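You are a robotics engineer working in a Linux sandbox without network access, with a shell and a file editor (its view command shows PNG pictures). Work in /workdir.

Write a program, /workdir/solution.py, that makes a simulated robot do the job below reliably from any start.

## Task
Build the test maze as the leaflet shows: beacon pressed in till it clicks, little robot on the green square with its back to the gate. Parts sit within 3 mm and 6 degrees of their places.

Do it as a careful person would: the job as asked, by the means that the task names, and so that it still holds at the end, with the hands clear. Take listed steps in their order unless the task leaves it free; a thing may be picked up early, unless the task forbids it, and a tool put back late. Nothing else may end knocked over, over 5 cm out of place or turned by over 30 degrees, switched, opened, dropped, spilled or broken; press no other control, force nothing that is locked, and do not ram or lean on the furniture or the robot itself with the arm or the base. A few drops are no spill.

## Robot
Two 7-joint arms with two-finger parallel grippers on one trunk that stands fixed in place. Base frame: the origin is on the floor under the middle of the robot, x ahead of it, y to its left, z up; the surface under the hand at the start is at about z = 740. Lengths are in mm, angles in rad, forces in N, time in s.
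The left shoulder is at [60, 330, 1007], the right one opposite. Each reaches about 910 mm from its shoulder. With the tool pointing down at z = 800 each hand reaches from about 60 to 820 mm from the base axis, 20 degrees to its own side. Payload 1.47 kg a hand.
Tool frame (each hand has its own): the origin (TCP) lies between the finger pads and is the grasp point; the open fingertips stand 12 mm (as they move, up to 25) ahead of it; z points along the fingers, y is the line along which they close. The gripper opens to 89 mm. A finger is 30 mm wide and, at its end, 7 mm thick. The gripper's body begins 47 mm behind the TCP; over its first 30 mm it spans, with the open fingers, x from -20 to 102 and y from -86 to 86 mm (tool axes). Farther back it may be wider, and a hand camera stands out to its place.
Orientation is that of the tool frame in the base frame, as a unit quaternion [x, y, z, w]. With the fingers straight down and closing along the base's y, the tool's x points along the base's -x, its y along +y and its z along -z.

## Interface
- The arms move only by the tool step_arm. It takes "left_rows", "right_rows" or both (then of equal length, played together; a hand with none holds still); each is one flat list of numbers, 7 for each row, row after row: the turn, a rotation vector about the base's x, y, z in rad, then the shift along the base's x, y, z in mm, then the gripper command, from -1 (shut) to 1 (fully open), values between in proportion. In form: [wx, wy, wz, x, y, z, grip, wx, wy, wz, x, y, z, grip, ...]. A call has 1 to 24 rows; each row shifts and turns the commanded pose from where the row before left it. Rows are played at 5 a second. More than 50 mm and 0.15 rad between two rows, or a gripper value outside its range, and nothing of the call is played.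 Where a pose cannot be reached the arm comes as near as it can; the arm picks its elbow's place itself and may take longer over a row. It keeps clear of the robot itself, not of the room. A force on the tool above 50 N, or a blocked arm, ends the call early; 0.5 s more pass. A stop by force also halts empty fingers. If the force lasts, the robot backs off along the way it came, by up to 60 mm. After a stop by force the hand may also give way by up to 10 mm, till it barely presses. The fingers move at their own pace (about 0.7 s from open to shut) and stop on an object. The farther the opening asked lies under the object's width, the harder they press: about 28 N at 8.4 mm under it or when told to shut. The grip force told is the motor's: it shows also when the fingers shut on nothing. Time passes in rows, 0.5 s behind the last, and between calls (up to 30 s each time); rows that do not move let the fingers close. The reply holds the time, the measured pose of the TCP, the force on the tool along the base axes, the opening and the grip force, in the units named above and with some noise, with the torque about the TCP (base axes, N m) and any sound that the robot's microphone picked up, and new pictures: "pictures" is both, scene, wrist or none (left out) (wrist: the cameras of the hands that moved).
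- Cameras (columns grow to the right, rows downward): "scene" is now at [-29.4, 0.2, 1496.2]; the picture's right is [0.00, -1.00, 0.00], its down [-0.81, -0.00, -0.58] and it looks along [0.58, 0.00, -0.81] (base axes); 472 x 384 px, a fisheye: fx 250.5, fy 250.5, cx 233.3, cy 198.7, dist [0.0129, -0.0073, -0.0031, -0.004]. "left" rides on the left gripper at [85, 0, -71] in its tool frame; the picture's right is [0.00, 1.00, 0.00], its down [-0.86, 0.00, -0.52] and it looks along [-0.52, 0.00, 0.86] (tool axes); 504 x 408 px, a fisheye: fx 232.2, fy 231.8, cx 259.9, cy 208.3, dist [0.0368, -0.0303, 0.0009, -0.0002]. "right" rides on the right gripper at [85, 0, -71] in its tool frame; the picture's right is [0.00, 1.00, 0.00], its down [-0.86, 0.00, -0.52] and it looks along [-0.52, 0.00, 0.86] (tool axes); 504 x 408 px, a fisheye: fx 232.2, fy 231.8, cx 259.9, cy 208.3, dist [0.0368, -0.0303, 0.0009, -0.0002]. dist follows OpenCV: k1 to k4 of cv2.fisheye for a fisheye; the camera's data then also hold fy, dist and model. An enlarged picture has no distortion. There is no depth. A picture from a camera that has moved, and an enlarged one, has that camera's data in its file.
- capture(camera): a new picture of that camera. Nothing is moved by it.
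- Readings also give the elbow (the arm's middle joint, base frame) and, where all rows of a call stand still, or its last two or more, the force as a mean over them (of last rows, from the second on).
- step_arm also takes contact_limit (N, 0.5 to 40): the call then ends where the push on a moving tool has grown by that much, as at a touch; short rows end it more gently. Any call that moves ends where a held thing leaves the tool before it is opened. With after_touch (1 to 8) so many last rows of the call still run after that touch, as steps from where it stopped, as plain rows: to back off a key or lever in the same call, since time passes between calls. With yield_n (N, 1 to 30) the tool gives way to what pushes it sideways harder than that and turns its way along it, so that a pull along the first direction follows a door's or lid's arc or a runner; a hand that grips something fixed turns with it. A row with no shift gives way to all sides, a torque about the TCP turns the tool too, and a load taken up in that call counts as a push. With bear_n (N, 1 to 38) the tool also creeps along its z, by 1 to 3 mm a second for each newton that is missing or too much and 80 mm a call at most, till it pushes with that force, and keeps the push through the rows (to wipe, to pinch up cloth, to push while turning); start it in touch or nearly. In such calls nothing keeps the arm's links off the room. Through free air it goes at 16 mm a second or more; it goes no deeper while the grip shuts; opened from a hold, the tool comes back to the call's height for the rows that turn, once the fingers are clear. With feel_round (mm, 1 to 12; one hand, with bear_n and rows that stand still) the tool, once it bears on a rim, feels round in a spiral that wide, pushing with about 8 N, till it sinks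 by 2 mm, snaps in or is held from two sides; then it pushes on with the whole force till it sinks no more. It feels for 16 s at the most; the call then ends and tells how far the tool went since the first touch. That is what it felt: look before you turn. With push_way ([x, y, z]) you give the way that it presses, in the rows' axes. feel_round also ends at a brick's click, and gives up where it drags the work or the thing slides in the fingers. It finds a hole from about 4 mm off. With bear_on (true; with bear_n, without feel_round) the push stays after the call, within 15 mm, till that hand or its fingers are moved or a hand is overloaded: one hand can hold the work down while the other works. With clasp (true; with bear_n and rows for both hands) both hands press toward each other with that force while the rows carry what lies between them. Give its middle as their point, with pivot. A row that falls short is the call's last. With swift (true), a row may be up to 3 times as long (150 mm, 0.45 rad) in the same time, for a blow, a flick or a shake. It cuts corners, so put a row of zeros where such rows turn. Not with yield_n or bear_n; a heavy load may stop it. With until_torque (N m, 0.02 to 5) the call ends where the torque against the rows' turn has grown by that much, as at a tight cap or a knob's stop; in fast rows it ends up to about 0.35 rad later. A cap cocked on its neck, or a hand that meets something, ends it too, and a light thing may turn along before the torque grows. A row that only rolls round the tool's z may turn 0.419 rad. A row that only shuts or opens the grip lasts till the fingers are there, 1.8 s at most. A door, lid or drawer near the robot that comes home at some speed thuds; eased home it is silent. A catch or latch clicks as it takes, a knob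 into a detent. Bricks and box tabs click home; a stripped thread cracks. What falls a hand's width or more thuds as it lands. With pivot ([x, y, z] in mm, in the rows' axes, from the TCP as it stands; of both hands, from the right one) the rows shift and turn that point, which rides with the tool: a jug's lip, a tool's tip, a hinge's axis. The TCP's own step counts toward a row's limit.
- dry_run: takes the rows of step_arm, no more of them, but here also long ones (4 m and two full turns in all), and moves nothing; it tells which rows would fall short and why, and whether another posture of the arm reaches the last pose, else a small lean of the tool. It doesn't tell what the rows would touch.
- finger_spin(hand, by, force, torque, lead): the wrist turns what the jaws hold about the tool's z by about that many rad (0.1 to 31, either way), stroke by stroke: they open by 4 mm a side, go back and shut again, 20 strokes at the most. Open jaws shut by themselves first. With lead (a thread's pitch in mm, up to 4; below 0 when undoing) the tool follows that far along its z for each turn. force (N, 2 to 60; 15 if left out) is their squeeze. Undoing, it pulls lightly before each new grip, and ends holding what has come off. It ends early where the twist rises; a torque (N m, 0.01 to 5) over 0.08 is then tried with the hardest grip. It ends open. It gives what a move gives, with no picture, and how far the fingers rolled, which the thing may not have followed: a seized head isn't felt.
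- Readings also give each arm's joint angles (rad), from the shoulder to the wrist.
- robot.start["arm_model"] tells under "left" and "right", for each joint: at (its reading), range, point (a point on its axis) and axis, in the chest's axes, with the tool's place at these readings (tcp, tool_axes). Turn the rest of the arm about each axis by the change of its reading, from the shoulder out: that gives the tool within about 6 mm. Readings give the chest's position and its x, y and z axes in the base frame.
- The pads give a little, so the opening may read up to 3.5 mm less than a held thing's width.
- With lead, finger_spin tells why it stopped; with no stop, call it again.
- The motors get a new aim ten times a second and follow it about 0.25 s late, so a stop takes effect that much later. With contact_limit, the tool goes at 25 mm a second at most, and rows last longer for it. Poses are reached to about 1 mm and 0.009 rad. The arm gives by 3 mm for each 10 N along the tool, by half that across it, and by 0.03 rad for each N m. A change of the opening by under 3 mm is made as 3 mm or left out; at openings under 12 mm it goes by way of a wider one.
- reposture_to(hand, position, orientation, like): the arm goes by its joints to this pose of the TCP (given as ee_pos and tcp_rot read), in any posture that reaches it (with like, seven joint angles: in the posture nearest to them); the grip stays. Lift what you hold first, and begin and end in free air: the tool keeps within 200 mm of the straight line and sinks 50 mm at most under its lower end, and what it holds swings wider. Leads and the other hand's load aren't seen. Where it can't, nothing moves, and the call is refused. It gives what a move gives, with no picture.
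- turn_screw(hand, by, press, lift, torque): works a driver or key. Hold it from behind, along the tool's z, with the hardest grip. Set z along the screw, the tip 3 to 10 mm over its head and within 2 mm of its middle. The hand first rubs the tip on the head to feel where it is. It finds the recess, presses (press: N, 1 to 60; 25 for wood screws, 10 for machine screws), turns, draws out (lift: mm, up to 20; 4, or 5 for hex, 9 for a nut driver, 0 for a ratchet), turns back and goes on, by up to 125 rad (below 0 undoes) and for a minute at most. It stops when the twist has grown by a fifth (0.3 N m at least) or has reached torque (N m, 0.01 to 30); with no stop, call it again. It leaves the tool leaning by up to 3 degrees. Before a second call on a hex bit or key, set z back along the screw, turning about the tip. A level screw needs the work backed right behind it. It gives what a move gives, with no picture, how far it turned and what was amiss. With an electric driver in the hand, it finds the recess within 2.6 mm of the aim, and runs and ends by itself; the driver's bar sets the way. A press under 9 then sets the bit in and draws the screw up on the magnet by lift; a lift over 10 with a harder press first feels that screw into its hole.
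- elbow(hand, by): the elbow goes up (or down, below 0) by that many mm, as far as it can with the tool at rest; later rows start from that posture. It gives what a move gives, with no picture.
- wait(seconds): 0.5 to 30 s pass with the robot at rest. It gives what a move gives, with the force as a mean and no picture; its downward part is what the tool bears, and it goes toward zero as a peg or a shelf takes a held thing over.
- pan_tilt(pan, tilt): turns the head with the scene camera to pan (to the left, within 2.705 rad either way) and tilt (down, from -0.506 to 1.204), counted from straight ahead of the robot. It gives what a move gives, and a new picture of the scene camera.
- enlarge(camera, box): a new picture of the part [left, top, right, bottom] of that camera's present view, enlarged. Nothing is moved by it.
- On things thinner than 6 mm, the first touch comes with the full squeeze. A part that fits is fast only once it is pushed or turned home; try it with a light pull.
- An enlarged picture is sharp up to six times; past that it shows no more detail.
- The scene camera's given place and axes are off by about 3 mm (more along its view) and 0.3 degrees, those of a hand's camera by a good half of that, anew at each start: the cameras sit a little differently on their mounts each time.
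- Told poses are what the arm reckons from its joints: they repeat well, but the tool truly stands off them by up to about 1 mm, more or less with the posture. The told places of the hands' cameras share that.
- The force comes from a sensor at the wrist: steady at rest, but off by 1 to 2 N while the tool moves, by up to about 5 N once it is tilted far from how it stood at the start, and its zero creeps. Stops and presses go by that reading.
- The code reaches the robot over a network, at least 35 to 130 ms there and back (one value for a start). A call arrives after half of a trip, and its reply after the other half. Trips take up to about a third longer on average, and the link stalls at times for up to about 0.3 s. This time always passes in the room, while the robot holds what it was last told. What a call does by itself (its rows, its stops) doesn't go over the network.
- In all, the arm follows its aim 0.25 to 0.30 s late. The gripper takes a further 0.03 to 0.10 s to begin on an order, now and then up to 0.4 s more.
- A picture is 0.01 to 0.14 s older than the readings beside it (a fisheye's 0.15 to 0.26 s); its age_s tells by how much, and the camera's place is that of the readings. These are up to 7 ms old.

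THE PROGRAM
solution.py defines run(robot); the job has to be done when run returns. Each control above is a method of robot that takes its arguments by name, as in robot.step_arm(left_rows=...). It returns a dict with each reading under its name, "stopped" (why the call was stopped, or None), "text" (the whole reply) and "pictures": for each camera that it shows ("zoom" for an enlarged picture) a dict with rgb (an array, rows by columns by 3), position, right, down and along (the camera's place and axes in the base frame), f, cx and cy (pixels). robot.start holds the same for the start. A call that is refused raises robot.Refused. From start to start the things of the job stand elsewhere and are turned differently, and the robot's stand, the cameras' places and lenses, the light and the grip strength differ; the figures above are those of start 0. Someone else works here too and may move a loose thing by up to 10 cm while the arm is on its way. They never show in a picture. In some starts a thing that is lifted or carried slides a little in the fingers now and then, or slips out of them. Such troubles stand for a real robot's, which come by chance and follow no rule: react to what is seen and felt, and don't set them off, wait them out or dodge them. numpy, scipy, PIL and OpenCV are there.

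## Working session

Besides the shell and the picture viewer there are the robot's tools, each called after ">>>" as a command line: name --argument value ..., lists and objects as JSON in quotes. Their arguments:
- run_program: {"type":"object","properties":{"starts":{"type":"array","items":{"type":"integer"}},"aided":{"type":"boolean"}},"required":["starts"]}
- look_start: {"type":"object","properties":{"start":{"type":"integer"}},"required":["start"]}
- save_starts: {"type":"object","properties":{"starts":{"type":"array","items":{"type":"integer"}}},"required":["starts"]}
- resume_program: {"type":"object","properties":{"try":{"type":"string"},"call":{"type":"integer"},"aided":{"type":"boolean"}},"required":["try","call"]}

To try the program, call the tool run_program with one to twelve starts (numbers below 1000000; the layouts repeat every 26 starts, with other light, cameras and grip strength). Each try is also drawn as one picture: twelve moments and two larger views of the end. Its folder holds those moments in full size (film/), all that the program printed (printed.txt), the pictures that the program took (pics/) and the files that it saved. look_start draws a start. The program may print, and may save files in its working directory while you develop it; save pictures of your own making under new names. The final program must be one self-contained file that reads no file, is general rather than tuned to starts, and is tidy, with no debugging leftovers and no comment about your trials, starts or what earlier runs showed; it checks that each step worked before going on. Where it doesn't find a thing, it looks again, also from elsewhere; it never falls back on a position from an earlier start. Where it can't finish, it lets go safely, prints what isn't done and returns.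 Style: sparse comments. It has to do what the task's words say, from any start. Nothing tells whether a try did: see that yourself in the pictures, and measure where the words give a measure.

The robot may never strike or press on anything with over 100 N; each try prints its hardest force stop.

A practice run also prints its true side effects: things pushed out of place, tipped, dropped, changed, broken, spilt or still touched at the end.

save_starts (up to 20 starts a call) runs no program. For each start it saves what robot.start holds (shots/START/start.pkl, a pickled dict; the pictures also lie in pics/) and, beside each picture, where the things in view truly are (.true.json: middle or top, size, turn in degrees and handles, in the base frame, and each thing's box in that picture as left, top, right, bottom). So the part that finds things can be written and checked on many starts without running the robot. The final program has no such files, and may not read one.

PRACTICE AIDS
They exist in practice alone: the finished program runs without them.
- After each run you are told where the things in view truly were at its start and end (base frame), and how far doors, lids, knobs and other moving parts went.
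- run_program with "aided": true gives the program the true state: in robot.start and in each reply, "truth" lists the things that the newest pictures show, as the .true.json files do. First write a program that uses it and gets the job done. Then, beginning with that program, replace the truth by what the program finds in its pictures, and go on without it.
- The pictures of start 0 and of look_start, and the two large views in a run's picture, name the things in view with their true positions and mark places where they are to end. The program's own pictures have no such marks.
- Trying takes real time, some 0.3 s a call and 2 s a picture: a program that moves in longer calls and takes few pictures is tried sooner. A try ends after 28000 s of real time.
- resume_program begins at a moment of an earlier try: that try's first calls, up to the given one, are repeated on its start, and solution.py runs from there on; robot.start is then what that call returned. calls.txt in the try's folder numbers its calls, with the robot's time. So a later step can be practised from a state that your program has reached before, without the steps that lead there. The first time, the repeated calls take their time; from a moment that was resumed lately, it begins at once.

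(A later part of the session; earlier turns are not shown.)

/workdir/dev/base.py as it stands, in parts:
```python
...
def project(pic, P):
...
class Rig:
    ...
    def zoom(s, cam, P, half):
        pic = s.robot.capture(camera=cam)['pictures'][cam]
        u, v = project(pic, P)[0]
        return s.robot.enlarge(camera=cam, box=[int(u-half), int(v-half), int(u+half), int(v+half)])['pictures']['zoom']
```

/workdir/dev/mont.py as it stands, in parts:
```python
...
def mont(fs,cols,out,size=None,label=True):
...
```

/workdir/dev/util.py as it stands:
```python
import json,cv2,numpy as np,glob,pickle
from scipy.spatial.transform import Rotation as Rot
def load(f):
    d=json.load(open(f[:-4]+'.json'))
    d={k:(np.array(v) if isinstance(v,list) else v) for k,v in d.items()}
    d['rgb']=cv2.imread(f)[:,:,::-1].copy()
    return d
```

View /workdir/pics/m.png

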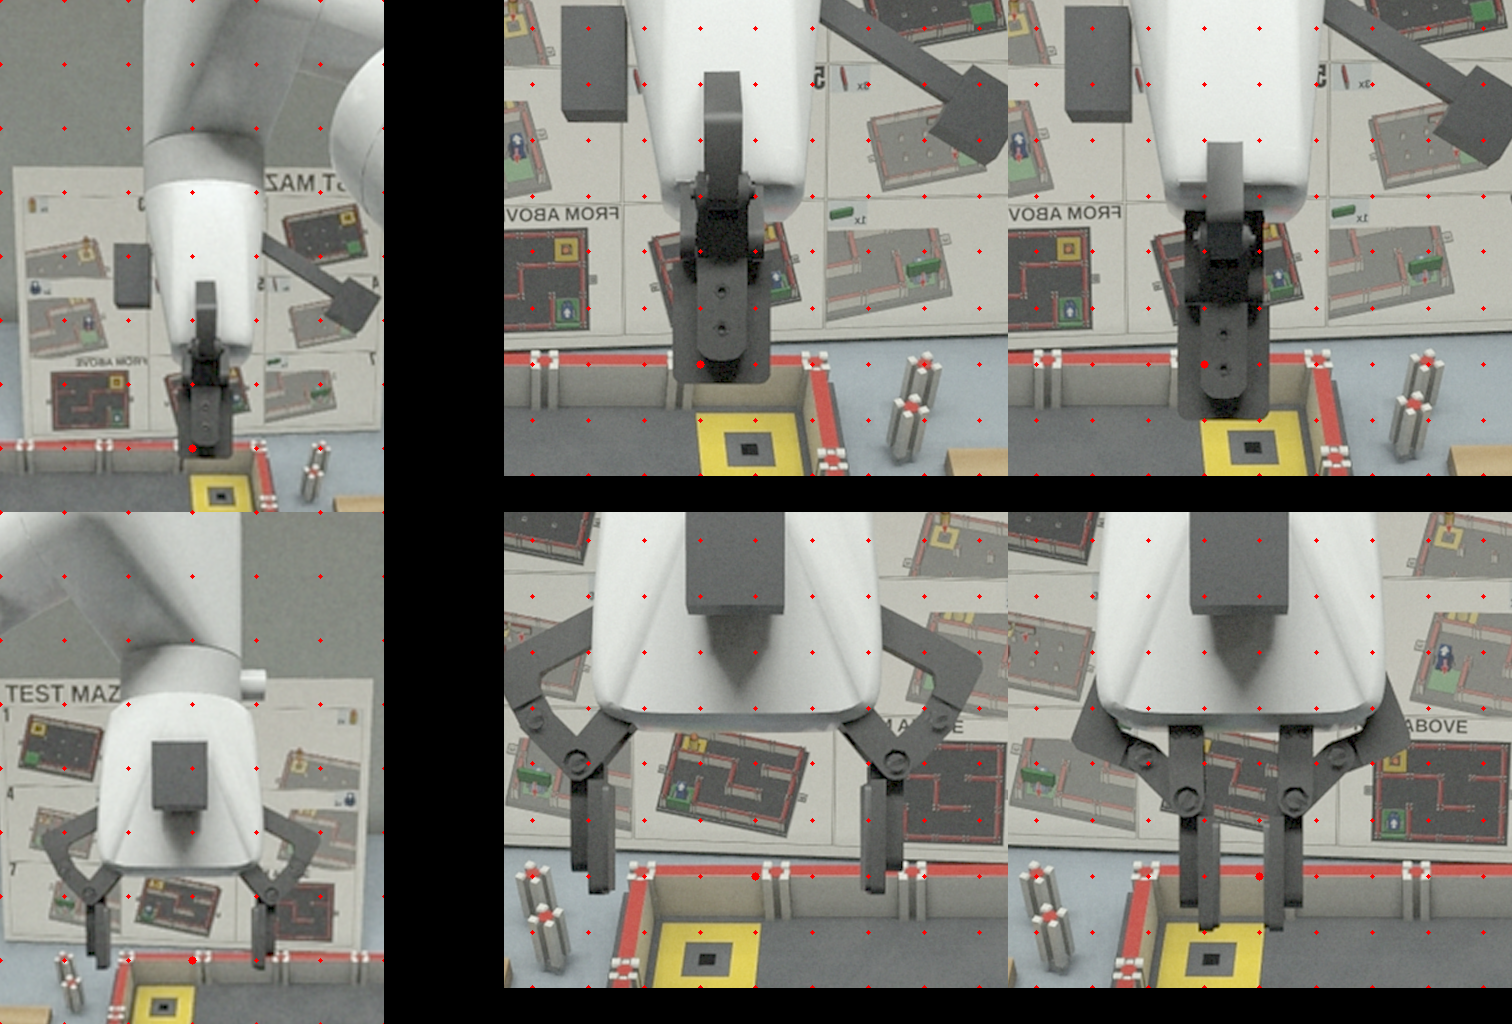

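```bash
cd /workdir; python3 - <<'EOF'
import sys; sys.path.insert(0,'dev')
from util import *; from base import project
np.set_printoptions(precision=2,suppress=True,linewidth=150)
st=pickle.load(open('shots/0/start.pkl','rb'))
def fk(m,q):
    R=np.eye(3); t=np.zeros(3)
    for i in range(7):
        a=np.array(m['axis'][i]); a/=np.linalg.norm(a); p=np.array(m['point'][i])
        Ri=Rot.from_rotvec(a*(q[i]-m['at'][i])).as_matrix()
        t=t+R@(p-Ri@p); R=R@Ri
    return R@m['tcp']+t+[0,0,1007], R@np.array(m['tool_axes']).T
log=pickle.load(open('runs/006_start0/log.pkl','rb'))
for r in log[::3]:
  for h in ('left','right'):
    p,R=fk(st['arm_model'][h],r[h+'_joint angles'])
    print(h,p-r[h+'_ee_pos'], np.degrees((Rot.from_matrix(R)*Rot.from_quat(r[h+'_tcp_rot']).inv()).as_rotvec()))
for h in ('left','right'):
    m=st['arm_model'][h]; R=np.eye(3); t=np.zeros(3)
    for i in range(7):
        a=np.array(m['axis'][i]); a/=np.linalg.norm(a); p=np.array(m['point'][i])
        print(h,i,R@p+t,R@a)
        Ri=Rot.from_rotvec(a*(-m['at'][i])).as_matrix()
        t=t+R@(p-Ri@p); R=R@Ri
    print(fk(m,np.zeros(7)))
for s in range(13):
    st=pickle.load(open(f'shots/{s}/start.pkl','rb'))
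    print(s,st['chest position'],st['arm_model']['left']['point'][0],st['left_ee_pos'],st['right_ee_pos'],st['head pan, tilt'],[ (round(p['f']),p['rgb'].shape[:2]) for p in st['pictures'].values()])
EOF
```

```text
left [ 0.03 -0.01  0.31] [-0.01 -0.06  0.01]
right [-0.17 -0.03 -0.37] [0.   0.09 0.03]
left [0.18 0.2  0.28] [ 0.04 -0.01  0.04]
right [ 0.21  0.02 -0.21] [ 0.03 -0.02  0.03]
left [-0.28  0.2  -0.57] [ 0.01  0.23 -0.01]
right [ 0.31  0.12 -0.21] [ 0.03 -0.02  0.03]
left 0 [ 60. 330.   0.] [ 0.  0. -1.]
left 1 [ 60. 330.   0.] [0. 1. 0.]
left 2 [ 59.93 330.01 293.01] [ 0. -0. -1.]
left 3 [112.46 329.96 292.98] [-0.  1.  0.]
left 4 [ 34.91 330.   635.43] [ 0.  0. -1.]
left 5 [ 34.91 330.   635.43] [-0.  1.  0.]
left 6 [-41.15 330.03 732.49] [ 0.  0. -1.]
(array([ -41.22,  330.1 , 1889.29]), array([[-1.,  0., -0.],
       [-0., -1., -0.],
       [-0., -0.,  1.]]))
right 0 [  60. -330.    0.] [0. 0. 1.]
right 1 [  60. -330.    0.] [-0.  1.  0.]
right 2 [  60.03 -330.03  292.98] [-0.  0.  1.]
right 3 [ 112.49 -329.99  292.99] [0. 1. 0.]
right 4 [  35.02 -330.03  635.48] [ 0. -0.  1.]
right 5 [  35.02 -330.03  635.48] [-0.  1.  0.]
right 6 [ -41.01 -330.1   732.51] [ 0. -0.  1.]
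(array([ -41.07, -330.08, 1889.32]), array([[-1., -0.,  0.],
       [ 0., -1., -0.],
       [ 0., -0.,  1.]]))
0 [-0.0, 0.1, 1007.0] [60.0, 330.0, 0.0] [447.2, 120.6, 997.9] [415.5, -203.0, 1046.4] [0.002, 0.951] [(250, (384, 472)), (232, (408, 504)), (232, (408, 504))]
1 [0.1, 0.0, 1006.9] [60.0, 330.0, 0.0] [378.0, 102.2, 1100.6] [417.5, -199.6, 1012.0] [0.079, 0.866] [(250, (384, 472)), (232, (408, 504)), (232, (408, 504))]
2 [-0.1, 0.1, 1006.9] [60.0, 330.0, 0.0] [426.1, 180.8, 1034.5] [345.8, -183.5, 1105.4] [-0.093, 0.92] [(250, (384, 472)), (232, (408, 504)), (232, (408, 504))]
3 [0.2, 0.0, 1007.2] [60.0, 330.0, 0.0] [367.4, 136.1, 1089.4] [420.0, -194.3, 1088.6] [0.349, 0.731] [(250, (384, 472)), (232, (408, 504)), (232, (408, 504))]
4 [-0.1, -0.0, 1007.0] [60.0, 330.0, 0.0] [450.0, 106.2, 1001.6] [373.6, -273.2, 1101.6] [0.07, 1.087] [(250, (384, 472)), (232, (408, 504)), (232, (408, 504))]
5 [0.0, -0.0, 1007.1] [60.0, 330.0, 0.0] [448.7, 113.9, 1026.3] [404.5, -224.1, 1046.8] [-0.04, 0.845] [(250, (384, 472)), (232, (408, 504)), (232, (408, 504))]
6 [0.0, 0.0, 1007.0] [60.0, 330.0, 0.0] [420.9, 328.2, 1038.2] [381.8, -87.6, 1075.1] [0.038, 1.054] [(250, (384, 472)), (232, (408, 504)), (232, (408, 504))]
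7 [-0.2, 0.2, 1006.9] [60.0, 330.0, 0.0] [389.0, 251.0, 1088.5] [380.5, -569.8, 1095.1] [-0.11, 0.984] [(250, (384, 472)), (232, (408, 504)), (232, (408, 504))]
8 [-0.1, 0.0, 1007.0] [60.0, 330.0, 0.0] [405.7, 223.2, 1081.5] [421.8, -190.0, 1072.1] [0.367, 0.862] [(250, (384, 472)), (232, (408, 504)), (232, (408, 504))]
9 [-0.2, -0.1, 1007.1] [60.0, 330.0, 0.0] [453.4, 90.5, 1003.3] [437.5, -281.4, 1026.5] [0.262, 0.934] [(250, (384, 472)), (232, (408, 504)), (232, (408, 504))]
10 [0.0, -0.1, 1007.1] [60.0, 330.0, 0.0] [453.7, 296.9, 1017.1] [433.5, -162.1, 996.8] [-0.065, 1.018] [(250, (384, 472)), (232, (408, 504)), (232, (408, 504))]
11 [-0.1, 0.0, 1007.2] [60.0, 330.0, 0.0] [491.0, 86.0, 1050.5] [442.6, -277.7, 1039.5] [0.223, 1.148] [(250, (384, 472)), (232, (408, 504)), (232, (408, 504))]
12 [0.0, -0.1, 1006.9] [60.0, 330.0, 0.0] [389.5, 250.0, 1105.2] [433.6, -162.0, 1005.0] [0.003, 0.948] [(250, (384, 472)), (232, (408, 504)), (232, (408, 504))]
```

```bash
cd /workdir; cat dev/base.py > solution.py; cat >> solution.py <<'EOF'
def run(robot):
    import pickle
    g = Rig(robot)
    truth=[]
    def both(a,b):
        d={'left':np.array(a)-g.r['left_ee_pos'],'right':np.array(b)-g.r['right_ee_pos']}
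        n=int(np.ceil(max(np.linalg.norm(v) for v in d.values())/45))
        g.r=robot.step_arm(**{h+'_rows':([0,0,0]+list(v/n)+[1])*n for h,v in d.items()})
    def z(cam,box):
        r=robot.enlarge(camera=cam,box=box); truth.append(r.get('truth'))
    both([230,480,1150],[230,-480,1150])
    r=robot.pan_tilt(pan=0,tilt=0.80); truth.append(r.get('truth'))
    for v in (160,235):
        for u in (78,156,234,312):
            z('scene',[u-5,v-5,u+87,v+87])
    z('scene',[150,108,270,200])
    both([560,280,1100],[600,-280,1100])
    for h in ('left','right'):
        r=robot.capture(camera=h); truth.append(r.get('truth'))
        for v in (0,125):
            for u in (70,190,310):
                z(h,[u,v,u+135,v+135])
    pickle.dump(truth,open('truth.pkl','wb'))
EOF
```

```text
(no output)
```

>>> run_program --starts '[2,4,5,6,8,10]' --aided true

```text
start 2: the program ran to its end; ended at 9 s after 26 calls; force stops 0; side effects: none; picture: runs/007_start2/film.png
truly, at the start (base frame, mm): maze post middle [547.0, 422.0, 763.0], turned 140.0 degrees; maze post middle [655.0, 450.0, 763.0], turned -129.0 degrees; maze post middle [589.0, 395.0, 763.0], turned 64.0 degrees; maze post middle [396.0, 38.0, 763.0], turned -135.0 degrees; maze post middle [608.0, 214.0, 763.0], turned -92.0 degrees; maze post middle [502.0, 425.0, 763.0], turned 134.0 degrees; maze wall middle [439.0, -296.0, 745.0], turned -62.0 degrees; maze wall middle [536.0, -439.0, 758.0], turned -132.0 degrees; maze wall middle [868.0, -225.0, 758.0], turned 136.0 degrees; maze wall middle [368.0, -129.0, 758.0], turned 113.0 degrees; maze wall middle [488.0, -227.0, 758.0], turned 1.0 degrees; maze wall middle [632.0, -384.0, 758.0], turned 170.0 degrees; green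 gate middle [711.0, -221.0, 758.0], turned -8.0 degrees; little robot middle [338.0, 115.0, 766.0], turned 171.0 degrees; beacon middle [762.0, 351.0, 752.0], turned 24.0 degrees; post holder middle [600.0, 300.0, 748.0], turned -90.0 degrees
truly, at the end (base frame, mm): maze post middle [547.0, 422.0, 763.0], turned 140.0 degrees; maze post middle [655.0, 450.0, 763.0], turned -129.0 degrees; maze post middle [589.0, 395.0, 763.0], turned 64.0 degrees; maze post middle [396.0, 38.0, 763.0], turned -135.0 degrees; maze post middle [608.0, 214.0, 763.0], turned -92.0 degrees; maze post middle [502.0, 425.0, 763.0], turned 134.0 degrees; maze wall middle [439.0, -296.0, 745.0], turned -62.0 degrees; maze wall middle [536.0, -439.0, 758.0], turned -132.0 degrees; maze wall middle [868.0, -225.0, 758.0], turned 136.0 degrees; maze wall middle [368.0, -129.0, 758.0], turned 113.0 degrees; maze wall middle [488.0, -227.0, 758.0], turned 1.0 degrees; maze wall middle [632.0, -384.0, 758.0], turned 170.0 degrees; green gate middle [711.0, -221.0, 758.0], turned -8.0 degrees; little robot middle [338.0, 115.0, 766.0], turned 171.0 degrees; beacon middle [762.0, 351.0, 752.0], turned 24.0 degrees; post holder middle [600.0, 300.0, 748.0], turned -90.0 degrees

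start 4: the program ran to its end; ended at 9 s after 26 calls; force stops 0; side effects: none; picture: runs/007_start4/film.png
truly, at the start (base frame, mm): maze post middle [452.0, 195.0, 763.0], turned 55.0 degrees; maze post middle [581.0, 174.0, 748.0], turned -129.0 degrees; maze post middle [698.0, 172.0, 763.0], turned 147.0 degrees; maze post middle [778.0, 123.0, 763.0], turned -138.0 degrees; maze post middle [788.0, -30.0, 763.0], turned 47.0 degrees; maze post middle [316.0, 286.0, 763.0], turned -76.0 degrees; maze wall middle [445.0, -269.0, 758.0], turned 60.0 degrees; maze wall middle [722.0, -271.0, 758.0], turned -166.0 degrees; maze wall middle [442.0, -84.0, 758.0], turned -45.0 degrees; maze wall middle [550.0, -449.0, 758.0], turned -136.0 degrees; maze wall middle [611.0, -459.0, 758.0], turned 84.0 degrees; maze wall middle [540.0, -283.0, 763.0], turned -56.0 degrees; green gate middle [366.0, -343.0, 758.0], turned 143.0 degrees; little robot middle [658.0, 444.0, 766.0], turned 144.0 degrees; post holder middle [600.0, 250.0, 748.0], turned -90.0 degrees; wall holder middle [615.0, -350.0, 747.0], turned -90.0 degrees
truly, at the end (base frame, mm): maze post middle [452.0, 195.0, 763.0], turned 55.0 degrees; maze post middle [581.0, 174.0, 748.0], turned -129.0 degrees; maze post middle [698.0, 172.0, 763.0], turned 147.0 degrees; maze post middle [778.0, 123.0, 763.0], turned -138.0 degrees; maze post middle [788.0, -30.0, 763.0], turned 47.0 degrees; maze post middle [316.0, 286.0, 763.0], turned -76.0 degrees; maze wall middle [445.0, -269.0, 758.0], turned 60.0 degrees; maze wall middle [722.0, -271.0, 758.0], turned -166.0 degrees; maze wall middle [442.0, -84.0, 758.0], turned -45.0 degrees; maze wall middle [550.0, -449.0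, 758.0], turned -136.0 degrees; maze wall middle [611.0, -459.0, 758.0], turned 84.0 degrees; maze wall middle [540.0, -283.0, 763.0], turned -56.0 degrees; green gate middle [366.0, -343.0, 758.0], turned 143.0 degrees; little robot middle [658.0, 444.0, 766.0], turned 144.0 degrees; beacon middle [779.0, 49.0, 752.0], turned -83.0 degrees; post holder middle [600.0, 250.0, 748.0], turned -90.0 degrees

start 5: the program ran to its end; ended at 9 s after 26 calls; force stops 0; side effects: none; picture: runs/007_start5/film.png
truly, at the start (base frame, mm): maze post middle [696.0, 392.0, 763.0], turned 35.0 degrees; maze post middle [460.0, 404.0, 763.0], turned -139.0 degrees; maze post middle [765.0, 254.0, 763.0], turned 154.0 degrees; maze post middle [397.0, 54.0, 763.0], turned 81.0 degrees; maze post middle [771.0, 152.0, 763.0], turned 75.0 degrees; maze post middle [776.0, -65.0, 763.0], turned 81.0 degrees; maze wall middle [386.0, -121.0, 758.0], turned 13.0 degrees; maze wall middle [520.0, -251.0, 765.0], turned 80.0 degrees; maze wall middle [447.0, -300.0, 762.0], turned -35.0 degrees; maze wall middle [793.0, -310.0, 745.0], turned 63.0 degrees; maze wall middle [678.0, -214.0, 758.0], turned -168.0 degrees; maze wall middle [529.0, -410.0, 758.0], turned -117.0 degrees; green gate middle [610.0, -366.0, 763.0], turned 78.0 degrees; little robot middle [567.0, 479.0, 766.0], turned 18.0 degrees; beacon middle [420.0, 149.0, 752.0], turned 71.0 degrees; post holder middle [600.0, 300.0, 748.0], turned -90.0 degrees
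truly, at the end (base frame, mm): maze post middle [696.0, 392.0, 763.0], turned 35.0 degrees; maze post middle [460.0, 404.0, 763.0], turned -139.0 degrees; maze post middle [765.0, 254.0, 763.0], turned 154.0 degrees; maze post middle [397.0, 54.0, 763.0], turned 81.0 degrees; maze post middle [771.0, 152.0, 763.0], turned 75.0 degrees; maze post middle [776.0, -65.0, 763.0], turned 81.0 degrees; maze wall middle [386.0, -121.0, 758.0], turned 13.0 degrees; maze wall middle [520.0, -251.0, 765.0], turned 80.0 degrees; maze wall middle [447.0, -300.0, 762.0], turned -35.0 degrees; maze wall middle [793.0, -310.0, 745.0], turned 63.0 degrees; maze wall middle [678.0, -214.0, 758.0], turned -168.0 degrees; maze wall middle [529.0, -410.0, 758.0], turned -117.0 degrees; green gate middle [610.0, -366.0, 763.0], turned 78.0 degrees; little robot middle [567.0, 479.0, 766.0], turned 18.0 degrees; beacon middle [420.0, 149.0, 752.0], turned 71.0 degrees; post holder middle [600.0, 300.0, 748.0], turned -90.0 degrees

start 6: the program ran to its end; ended at 10 s after 26 calls; force stops 0; side effects: none; picture: runs/007_start6/film.png
truly, at the start (base frame, mm): maze post middle [477.0, 379.0, 763.0], turned -88.0 degrees; maze post middle [561.0, 311.0, 748.0], turned -16.0 degrees; maze post middle [729.0, 344.0, 763.0], turned -134.0 degrees; maze post middle [569.0, 530.0, 763.0], turned 99.0 degrees; maze post middle [717.0, 298.0, 763.0], turned 80.0 degrees; maze post middle [527.0, 502.0, 763.0], turned 78.0 degrees; maze wall middle [537.0, -134.0, 758.0], turned 1.0 degrees; maze wall middle [724.0, -320.0, 758.0], turned -17.0 degrees; maze wall middle [611.0, -316.0, 758.0], turned -32.0 degrees; maze wall middle [358.0, 29.0, 758.0], turned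 -20.0 degrees; maze wall middle [853.0, -232.0, 758.0], turned 85.0 degrees; maze wall middle [797.0, -265.0, 758.0], turned -114.0 degrees; green gate middle [416.0, -160.0, 758.0], turned 0.0 degrees; little robot middle [700.0, 568.0, 766.0], turned -45.0 degrees; beacon middle [397.0, 303.0, 752.0], turned -28.0 degrees; post holder middle [600.0, 400.0, 748.0], turned -90.0 degrees
truly, at the end (base frame, mm): maze post middle [477.0, 379.0, 763.0], turned -88.0 degrees; maze post middle [561.0, 311.0, 748.0], turned -16.0 degrees; maze post middle [729.0, 344.0, 763.0], turned -134.0 degrees; maze post middle [569.0, 530.0, 763.0], turned 99.0 degrees; maze post middle [717.0, 298.0, 763.0], turned 80.0 degrees; maze post middle [527.0, 502.0, 763.0], turned 78.0 degrees; maze wall middle [537.0, -134.0, 758.0], turned 1.0 degrees; maze wall middle [724.0, -320.0, 758.0], turned -17.0 degrees; maze wall middle [611.0, -316.0, 758.0], turned -32.0 degrees; maze wall middle [358.0, 29.0, 758.0], turned -20.0 degrees; maze wall middle [853.0, -232.0, 758.0], turned 85.0 degrees; maze wall middle [797.0, -265.0, 758.0], turned -114.0 degrees; green gate middle [416.0, -160.0, 758.0], turned 0.0 degrees; little robot middle [700.0, 568.0, 766.0], turned -45.0 degrees; beacon middle [397.0, 303.0, 752.0], turned -28.0 degrees; wall holder middle [615.0, -200.0, 747.0], turned -90.0 degrees

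start 8: the program ran to its end; ended at 9 s after 26 calls; force stops 0; side effects: none; picture: runs/007_start8/film.png
truly, at the start (base frame, mm): maze post middle [577.0, 467.0, 763.0], turned 73.0 degrees; maze post middle [622.0, 217.0, 763.0], turned 28.0 degrees; maze post middle [407.0, -20.0, 763.0], turned 45.0 degrees; maze post middle [428.0, 356.0, 763.0], turned -85.0 degrees; maze post middle [427.0, 175.0, 763.0], turned -16.0 degrees; maze post middle [510.0, 513.0, 763.0], turned -2.0 degrees; maze wall middle [351.0, -146.0, 758.0], turned 17.0 degrees; maze wall middle [672.0, -438.0, 758.0], turned 90.0 degrees; maze wall middle [534.0, -370.0, 745.0], turned -170.0 degrees; maze wall middle [780.0, -168.0, 758.0], turned 109.0 degrees; maze wall middle [811.0, -281.0, 758.0], turned -1.0 degrees; maze wall middle [527.0, -403.0, 758.0], turned 4.0 degrees; green gate middle [374.0, -352.0, 758.0], turned 143.0 degrees; little robot middle [354.0, 144.0, 766.0], turned 17.0 degrees; beacon middle [658.0, 0.0, 781.0], turned 60.0 degrees; post holder middle [600.0, 300.0, 748.0], turned -90.0 degrees
truly, at the end (base frame, mm): maze post middle [577.0, 467.0, 763.0], turned 73.0 degrees; maze post middle [622.0, 217.0, 763.0], turned 28.0 degrees; maze post middle [407.0, -20.0, 763.0], turned 45.0 degrees; maze post middle [428.0, 356.0, 763.0], turned -85.0 degrees; maze post middle [427.0, 175.0, 763.0], turned -16.0 degrees; maze post middle [510.0, 513.0, 763.0], turned -2.0 degrees; maze wall middle [351.0, -146.0, 758.0], turned 17.0 degrees; maze wall middle [672.0, -438.0, 758.0], turned 90.0 degrees; maze wall middle [534.0, -370.0, 745.0], turned -170.0 degrees; maze wall middle [780.0, -168.0, 758.0], turned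 109.0 degrees; maze wall middle [811.0, -281.0, 758.0], turned -1.0 degrees; maze wall middle [527.0, -403.0, 758.0], turned 4.0 degrees; green gate middle [374.0, -352.0, 758.0], turned 143.0 degrees; little robot middle [354.0, 144.0, 766.0], turned 17.0 degrees; beacon middle [658.0, 0.0, 781.0], turned 60.0 degrees; post holder middle [600.0, 300.0, 748.0], turned -90.0 degrees

start 10: the program ran to its end; ended at 8 s after 26 calls; force stops 0; side effects: none; picture: runs/007_start10/film.png
truly, at the start (base frame, mm): maze post middle [602.0, 392.0, 763.0], turned 58.0 degrees; maze post middle [532.0, 430.0, 763.0], turned -30.0 degrees; maze post middle [736.0, 245.0, 763.0], turned 23.0 degrees; maze post middle [463.0, 442.0, 763.0], turned 0.0 degrees; maze post middle [419.0, 102.0, 763.0], turned 51.0 degrees; maze post middle [623.0, 206.0, 766.0], turned 52.0 degrees; maze wall middle [543.0, -217.0, 758.0], turned 17.0 degrees; maze wall middle [394.0, -329.0, 758.0], turned 91.0 degrees; maze wall middle [717.0, -210.0, 758.0], turned 6.0 degrees; maze wall middle [394.0, -180.0, 758.0], turned 140.0 degrees; maze wall middle [753.0, -335.0, 766.0], turned -176.0 degrees; maze wall middle [713.0, -408.0, 758.0], turned -163.0 degrees; green gate middle [400.0, -80.0, 758.0], turned -91.0 degrees; little robot middle [654.0, 491.0, 766.0], turned -14.0 degrees; beacon middle [780.0, 160.0, 752.0], turned -94.0 degrees; post holder middle [600.0, 300.0, 748.0], turned -90.0 degrees
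truly, at the end (base frame, mm): maze post middle [602.0, 392.0, 763.0], turned 58.0 degrees; maze post middle [532.0, 430.0, 763.0], turned -30.0 degrees; maze post middle [736.0, 245.0, 763.0], turned 23.0 degrees; maze post middle [463.0, 442.0, 763.0], turned 0.0 degrees; maze post middle [419.0, 102.0, 763.0], turned 51.0 degrees; maze post middle [623.0, 206.0, 766.0], turned 52.0 degrees; maze wall middle [543.0, -217.0, 758.0], turned 17.0 degrees; maze wall middle [394.0, -329.0, 758.0], turned 91.0 degrees; maze wall middle [717.0, -210.0, 758.0], turned 6.0 degrees; maze wall middle [394.0, -180.0, 758.0], turned 140.0 degrees; maze wall middle [753.0, -335.0, 766.0], turned -176.0 degrees; maze wall middle [713.0, -408.0, 758.0], turned -163.0 degrees; green gate middle [400.0, -80.0, 758.0], turned -91.0 degrees; little robot middle [654.0, 491.0, 766.0], turned -14.0 degrees; beacon middle [780.0, 160.0, 752.0], turned -94.0 degrees; post holder middle [600.0, 300.0, 748.0], turned -90.0 degrees
```

```bash
cd /workdir; ls runs; python3 - <<'EOF'
import sys; sys.path.insert(0,'dev')
from util import *; from base import project
def mosaic(pics,z0=750,s=1.0):
    X,Y=np.meshgrid(np.arange(950,270,-s),np.arange(640,-600,-s),indexing='ij')
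    P=np.c_[X.ravel(),Y.ravel(),np.full(X.size,z0)]
    out=np.zeros(X.shape+(3,),np.uint8); best=np.zeros(X.shape)
    for p in pics:
        uv=project(p,P).reshape(X.shape+(2,)).astype(np.float32); H,W=p['rgb'].shape[:2]
        d=np.minimum(np.minimum(uv[...,0],W-1-uv[...,0]),np.minimum(uv[...,1],H-1-uv[...,1]))
        im=cv2.remap(p['rgb'],uv[...,0],uv[...,1],cv2.INTER_LINEAR)
        m=d>best; out[m]=im[m]; best[m]=d[m]
    return out[:,:,::-1]
for d in glob.glob('runs/*start6'):
    ps=[load(f) for f in sorted(glob.glob(d+'/pics/*zoom.png'))]
    print([(round(p['f']),p['rgb'].shape[0]) for p in ps])
    a=mosaic(ps[:8]); l=mosaic(ps[9:15]); r=mosaic(ps[15:21])
    b=np.hstack([l[:,:640],r[:,640:]])
    cv2.imwrite('pics/m.png',np.vstack([a,b]))
EOF
```

```text
002_start1
003_start0
004_start0
005_start0
006_start0
007_start10
007_start2
007_start4
007_start5
007_start6
007_start8
[(999, 472), (1225, 472), (1219, 472), (975, 472), (870, 472), (1095, 472), (1087, 472), (845, 472), (916, 472), (266, 504), (520, 504), (263, 504), (576, 504), (810, 504), (592, 504), (266, 504), (520, 504), (263, 504), (576, 504), (810, 504), (592, 504)]
```

View /workdir/pics/m.png

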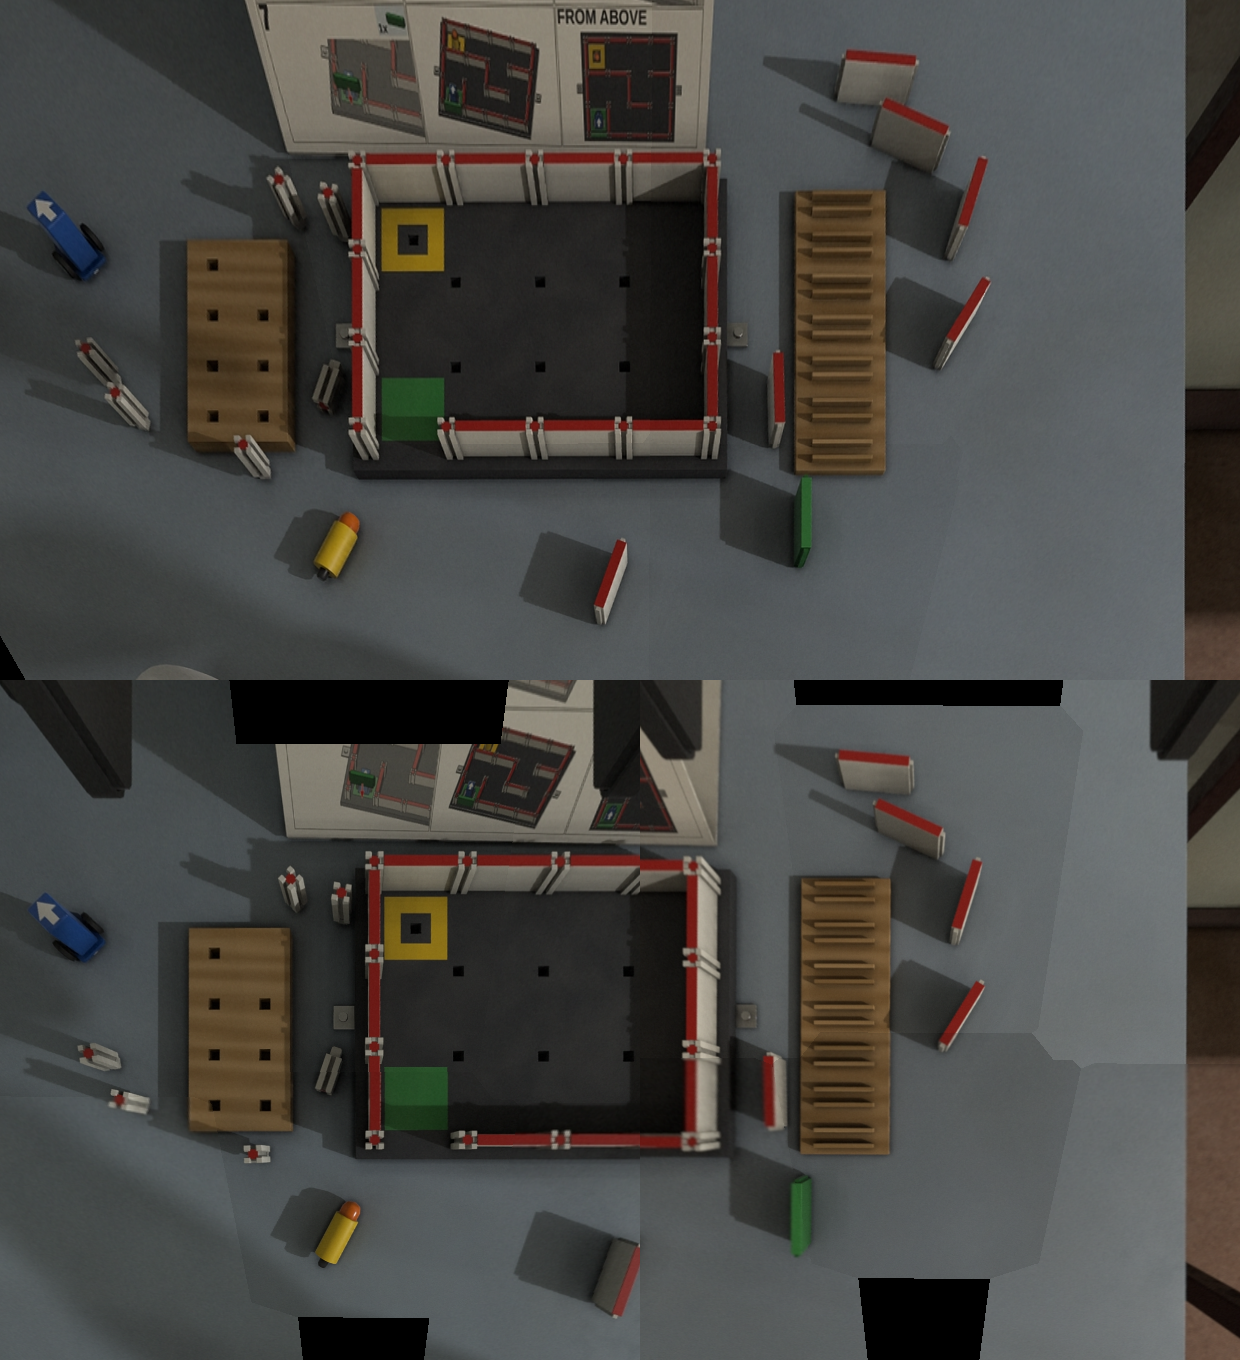

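```bash
cd /workdir; cat >> dev/util.py <<'EOF'
def mosaic(pics,z0=750,s=1.0,xr=(950,270),yr=(640,-600)):
    from base import project
    X,Y=np.meshgrid(np.arange(xr[0],xr[1],-s),np.arange(yr[0],yr[1],-s),indexing='ij')
    P=np.c_[X.ravel(),Y.ravel(),np.full(X.size,z0)]
    out=np.zeros(X.shape+(3,),np.uint8); best=np.zeros(X.shape)
    for p in pics:
        uv=project(p,P).reshape(X.shape+(2,)).astype(np.float32); H,W=p['rgb'].shape[:2]
        d=np.minimum(np.minimum(uv[...,0],W-1-uv[...,0]),np.minimum(uv[...,1],H-1-uv[...,1]))
        im=cv2.remap(p['rgb'],uv[...,0],uv[...,1],cv2.INTER_LINEAR)
        m=d>best; out[m]=im[m]; best[m]=d[m]
    return out[:,:,::-1].copy()
EOF
python3 - <<'EOF'
import sys; sys.path.insert(0,'dev')
from util import *; from mont import mont
o=[]
for s in (2,4,5,10):
    ps=[load(f) for f in sorted(glob.glob(f'runs/007_start{s}/pics/*zoom.png'))]
    o.append(mosaic(ps[:8],s=1.35,yr=(540,-500)))
mont(o,2,'pics/m.png')
EOF
```

```text
(no output)
```

View /workdir/pics/m.png

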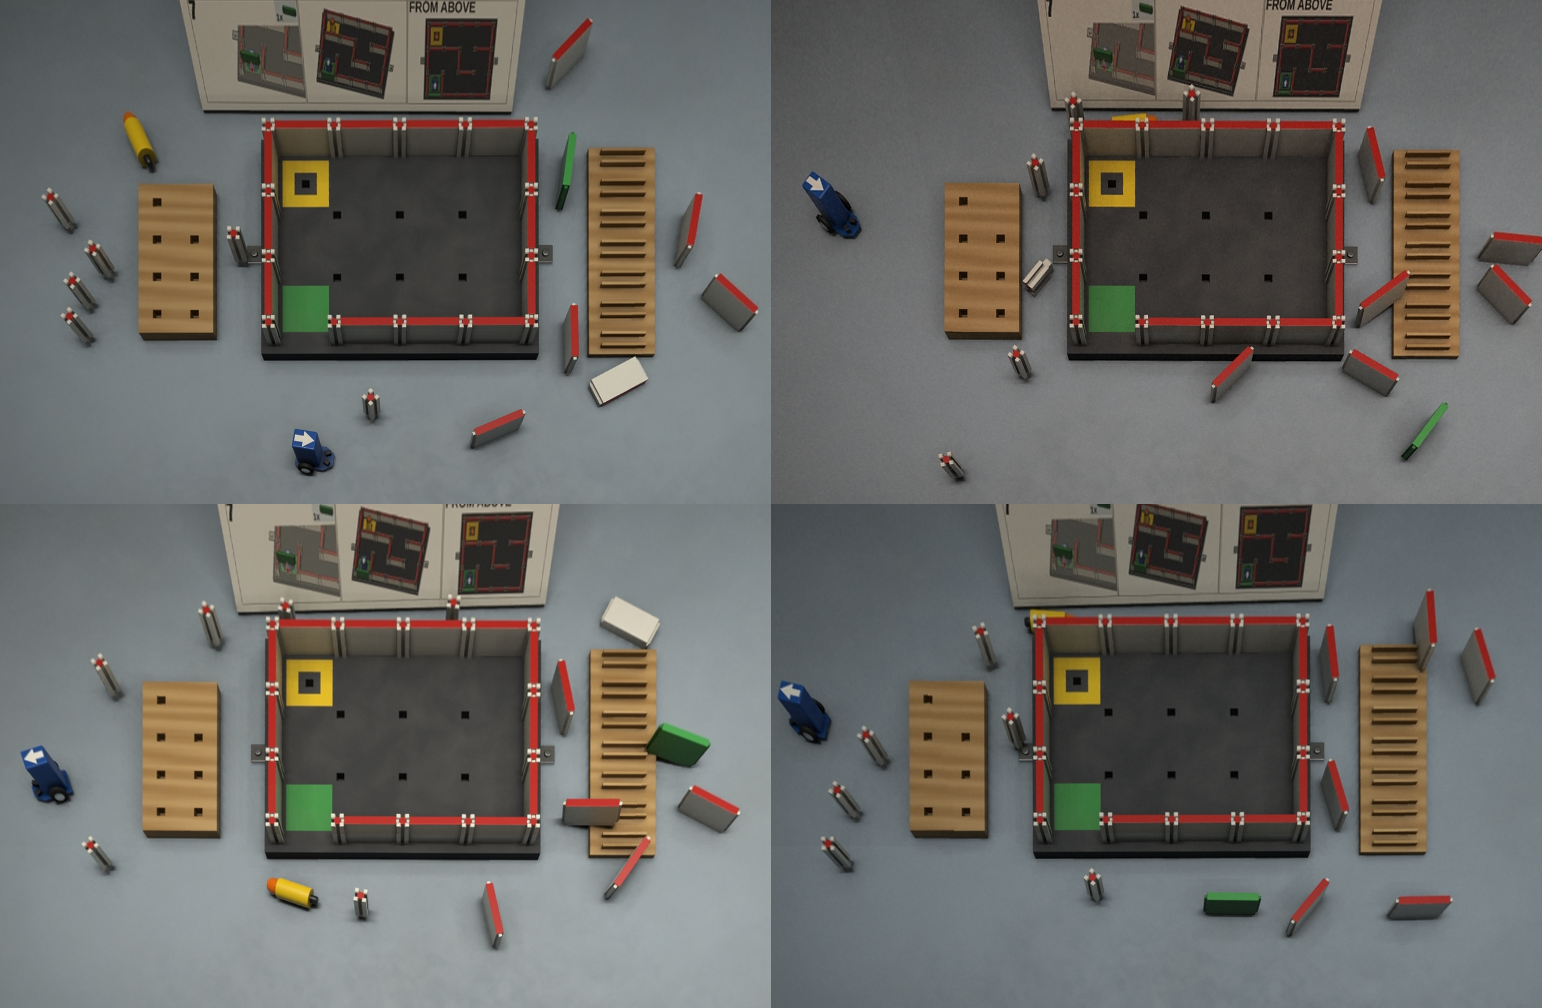

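```bash
cd /workdir; python3 - <<'EOF'
import sys; sys.path.insert(0,'dev')
from util import *; from mont import mont
o=[]
for s,sl,yr in ((4,slice(0,8),(540,-500)),(6,slice(0,8),(640,-400)),(4,slice(9,15),(540,-500)),(5,slice(15,21),(540,-500))):
    ps=[load(f) for f in sorted(glob.glob(f'runs/007_start{s}/pics/*zoom.png'))]
    m=mosaic(ps[sl],s=1.35,yr=yr)[:,:,::-1].astype(np.float32)
    L=np.log(cv2.GaussianBlur(m,(0,0),0.8)+4)
    a=L[...,0]-L[...,2]; b=L[...,1]-(L[...,0]+L[...,2])/2
    ok=m.sum(2)>30
    a-=np.median(a[ok]); b-=np.median(b[ok])
    o.append(cv2.applyColorMap(np.clip(128+a*300,0,255).astype(np.uint8),cv2.COLORMAP_JET))
mont(o,2,'pics/m.png')
EOF
```

```text
(no output)
```

View /workdir/pics/m.png

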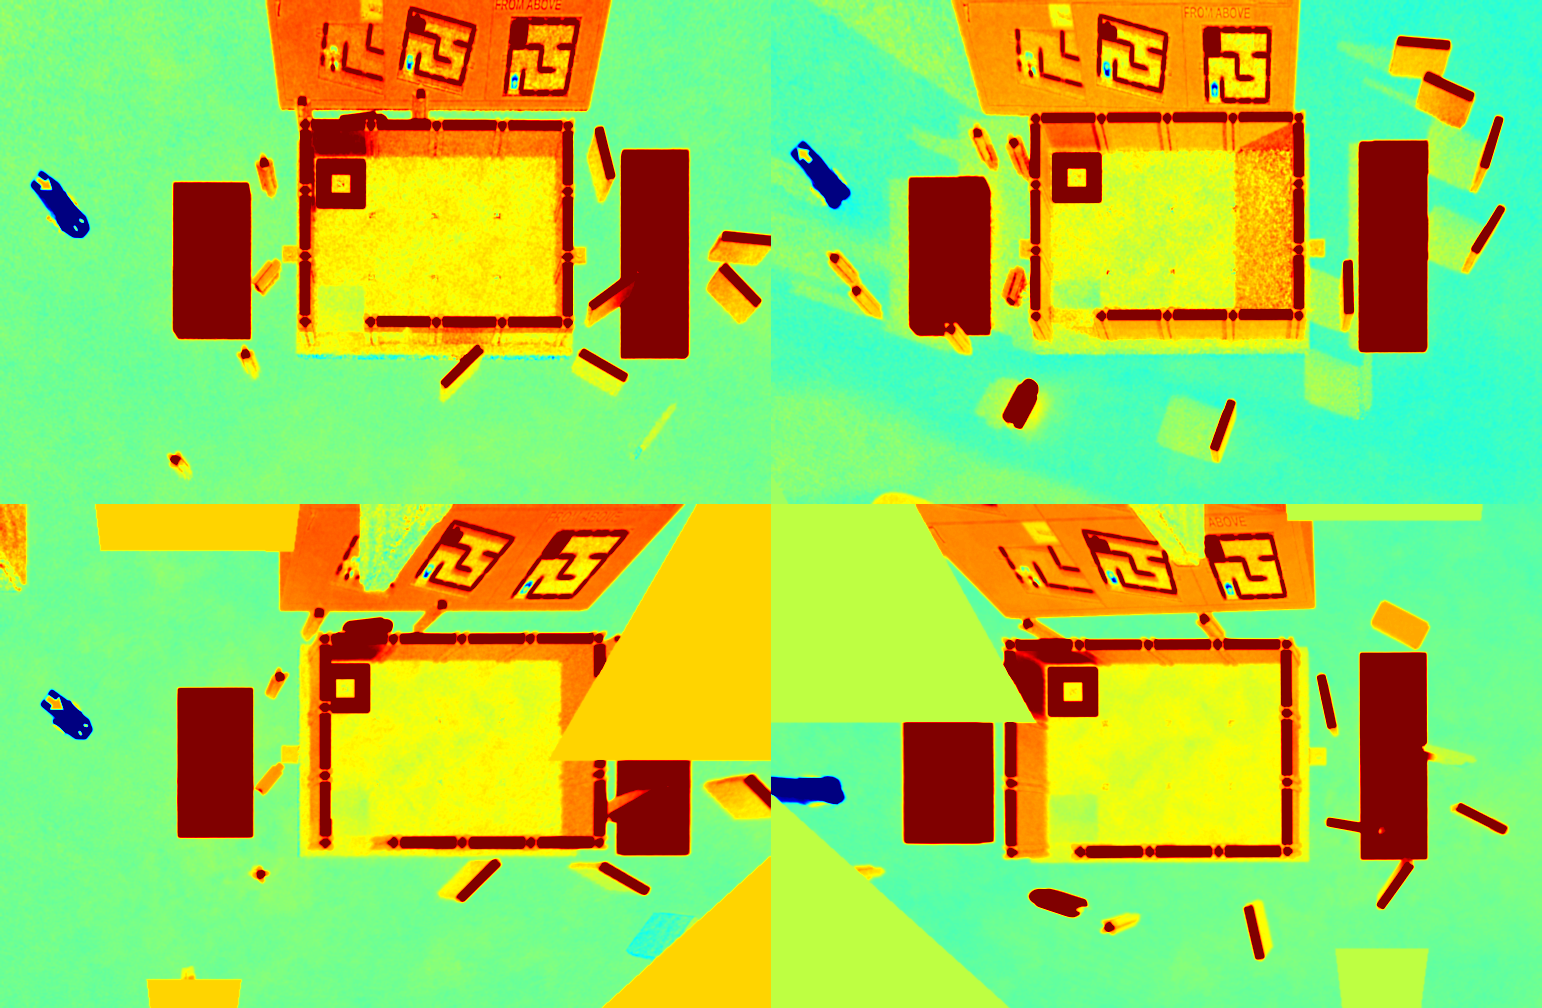

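```bash
cd /workdir; cat >> dev/util.py <<'EOF'
def rect(pic,o,ex,ey,lim,k,grid=5,gamma=0.7):
    from base import project
    a,b=np.meshgrid(np.arange(lim[0],lim[1],1/k),np.arange(lim[2],lim[3],1/k))
    P=np.array(o)+a.reshape(-1,1)*np.array(ex)+b.reshape(-1,1)*np.array(ey)
    uv=project(pic,P).reshape(a.shape+(2,)).astype(np.float32)
    im=cv2.remap(pic['rgb'][:,:,::-1].copy(),uv[...,0],uv[...,1],cv2.INTER_CUBIC)
    im=(255*(im/255.)**gamma).astype(np.uint8)
    if grid:
      for x in range(-200,201,grid):
        for z in range(-200,201,grid):
            cv2.circle(im,(int(round((x-lim[0])*k)),int(round((z-lim[2])*k))),1 if (x,z)!=(0,0) else 3,(0,255,0),-1)
    return im
EOF
python3 - <<'EOF'
import sys; sys.path.insert(0,'dev')
from util import *; from mont import mont
L=lambda n: load(f'runs/005_start0/pics/{n:03d}_zoom.png')
def ax(d): t=np.radians(d); return np.array([np.cos(t),np.sin(t),0]),np.array([-np.sin(t),np.cos(t),0])
o=[]
x,y=ax(91); Z=np.array([0,0,1.])
o.append(rect(L(7),[405,236,740],x,-Z,(-25,25,-48,2),10))
x,y=ax(137)
o.append(rect(L(30),[530,497,792],x,-y,(-25,25,-25,25),10))
o.append(rect(L(30),[530,497,746],x,-y,(-35,35,-35,35),7.1))
x,y=ax(-176)
o.append(rect(L(18),[435,416,752],x,-y,(-40,40,-40,40),6.25))
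x,y=ax(137)
o.append(rect(L(36),np.array([530,497,740])+y*22,x,-Z,(-35,35,-60,10),7.1))
x,y=ax(60)
o.append(rect(L(54),np.array([389,-220,740])+y*2,x,-Z,(-42,42,-60,24),6))
mont(o,3,'pics/m.png')
EOF
```

```text
(no output)
```

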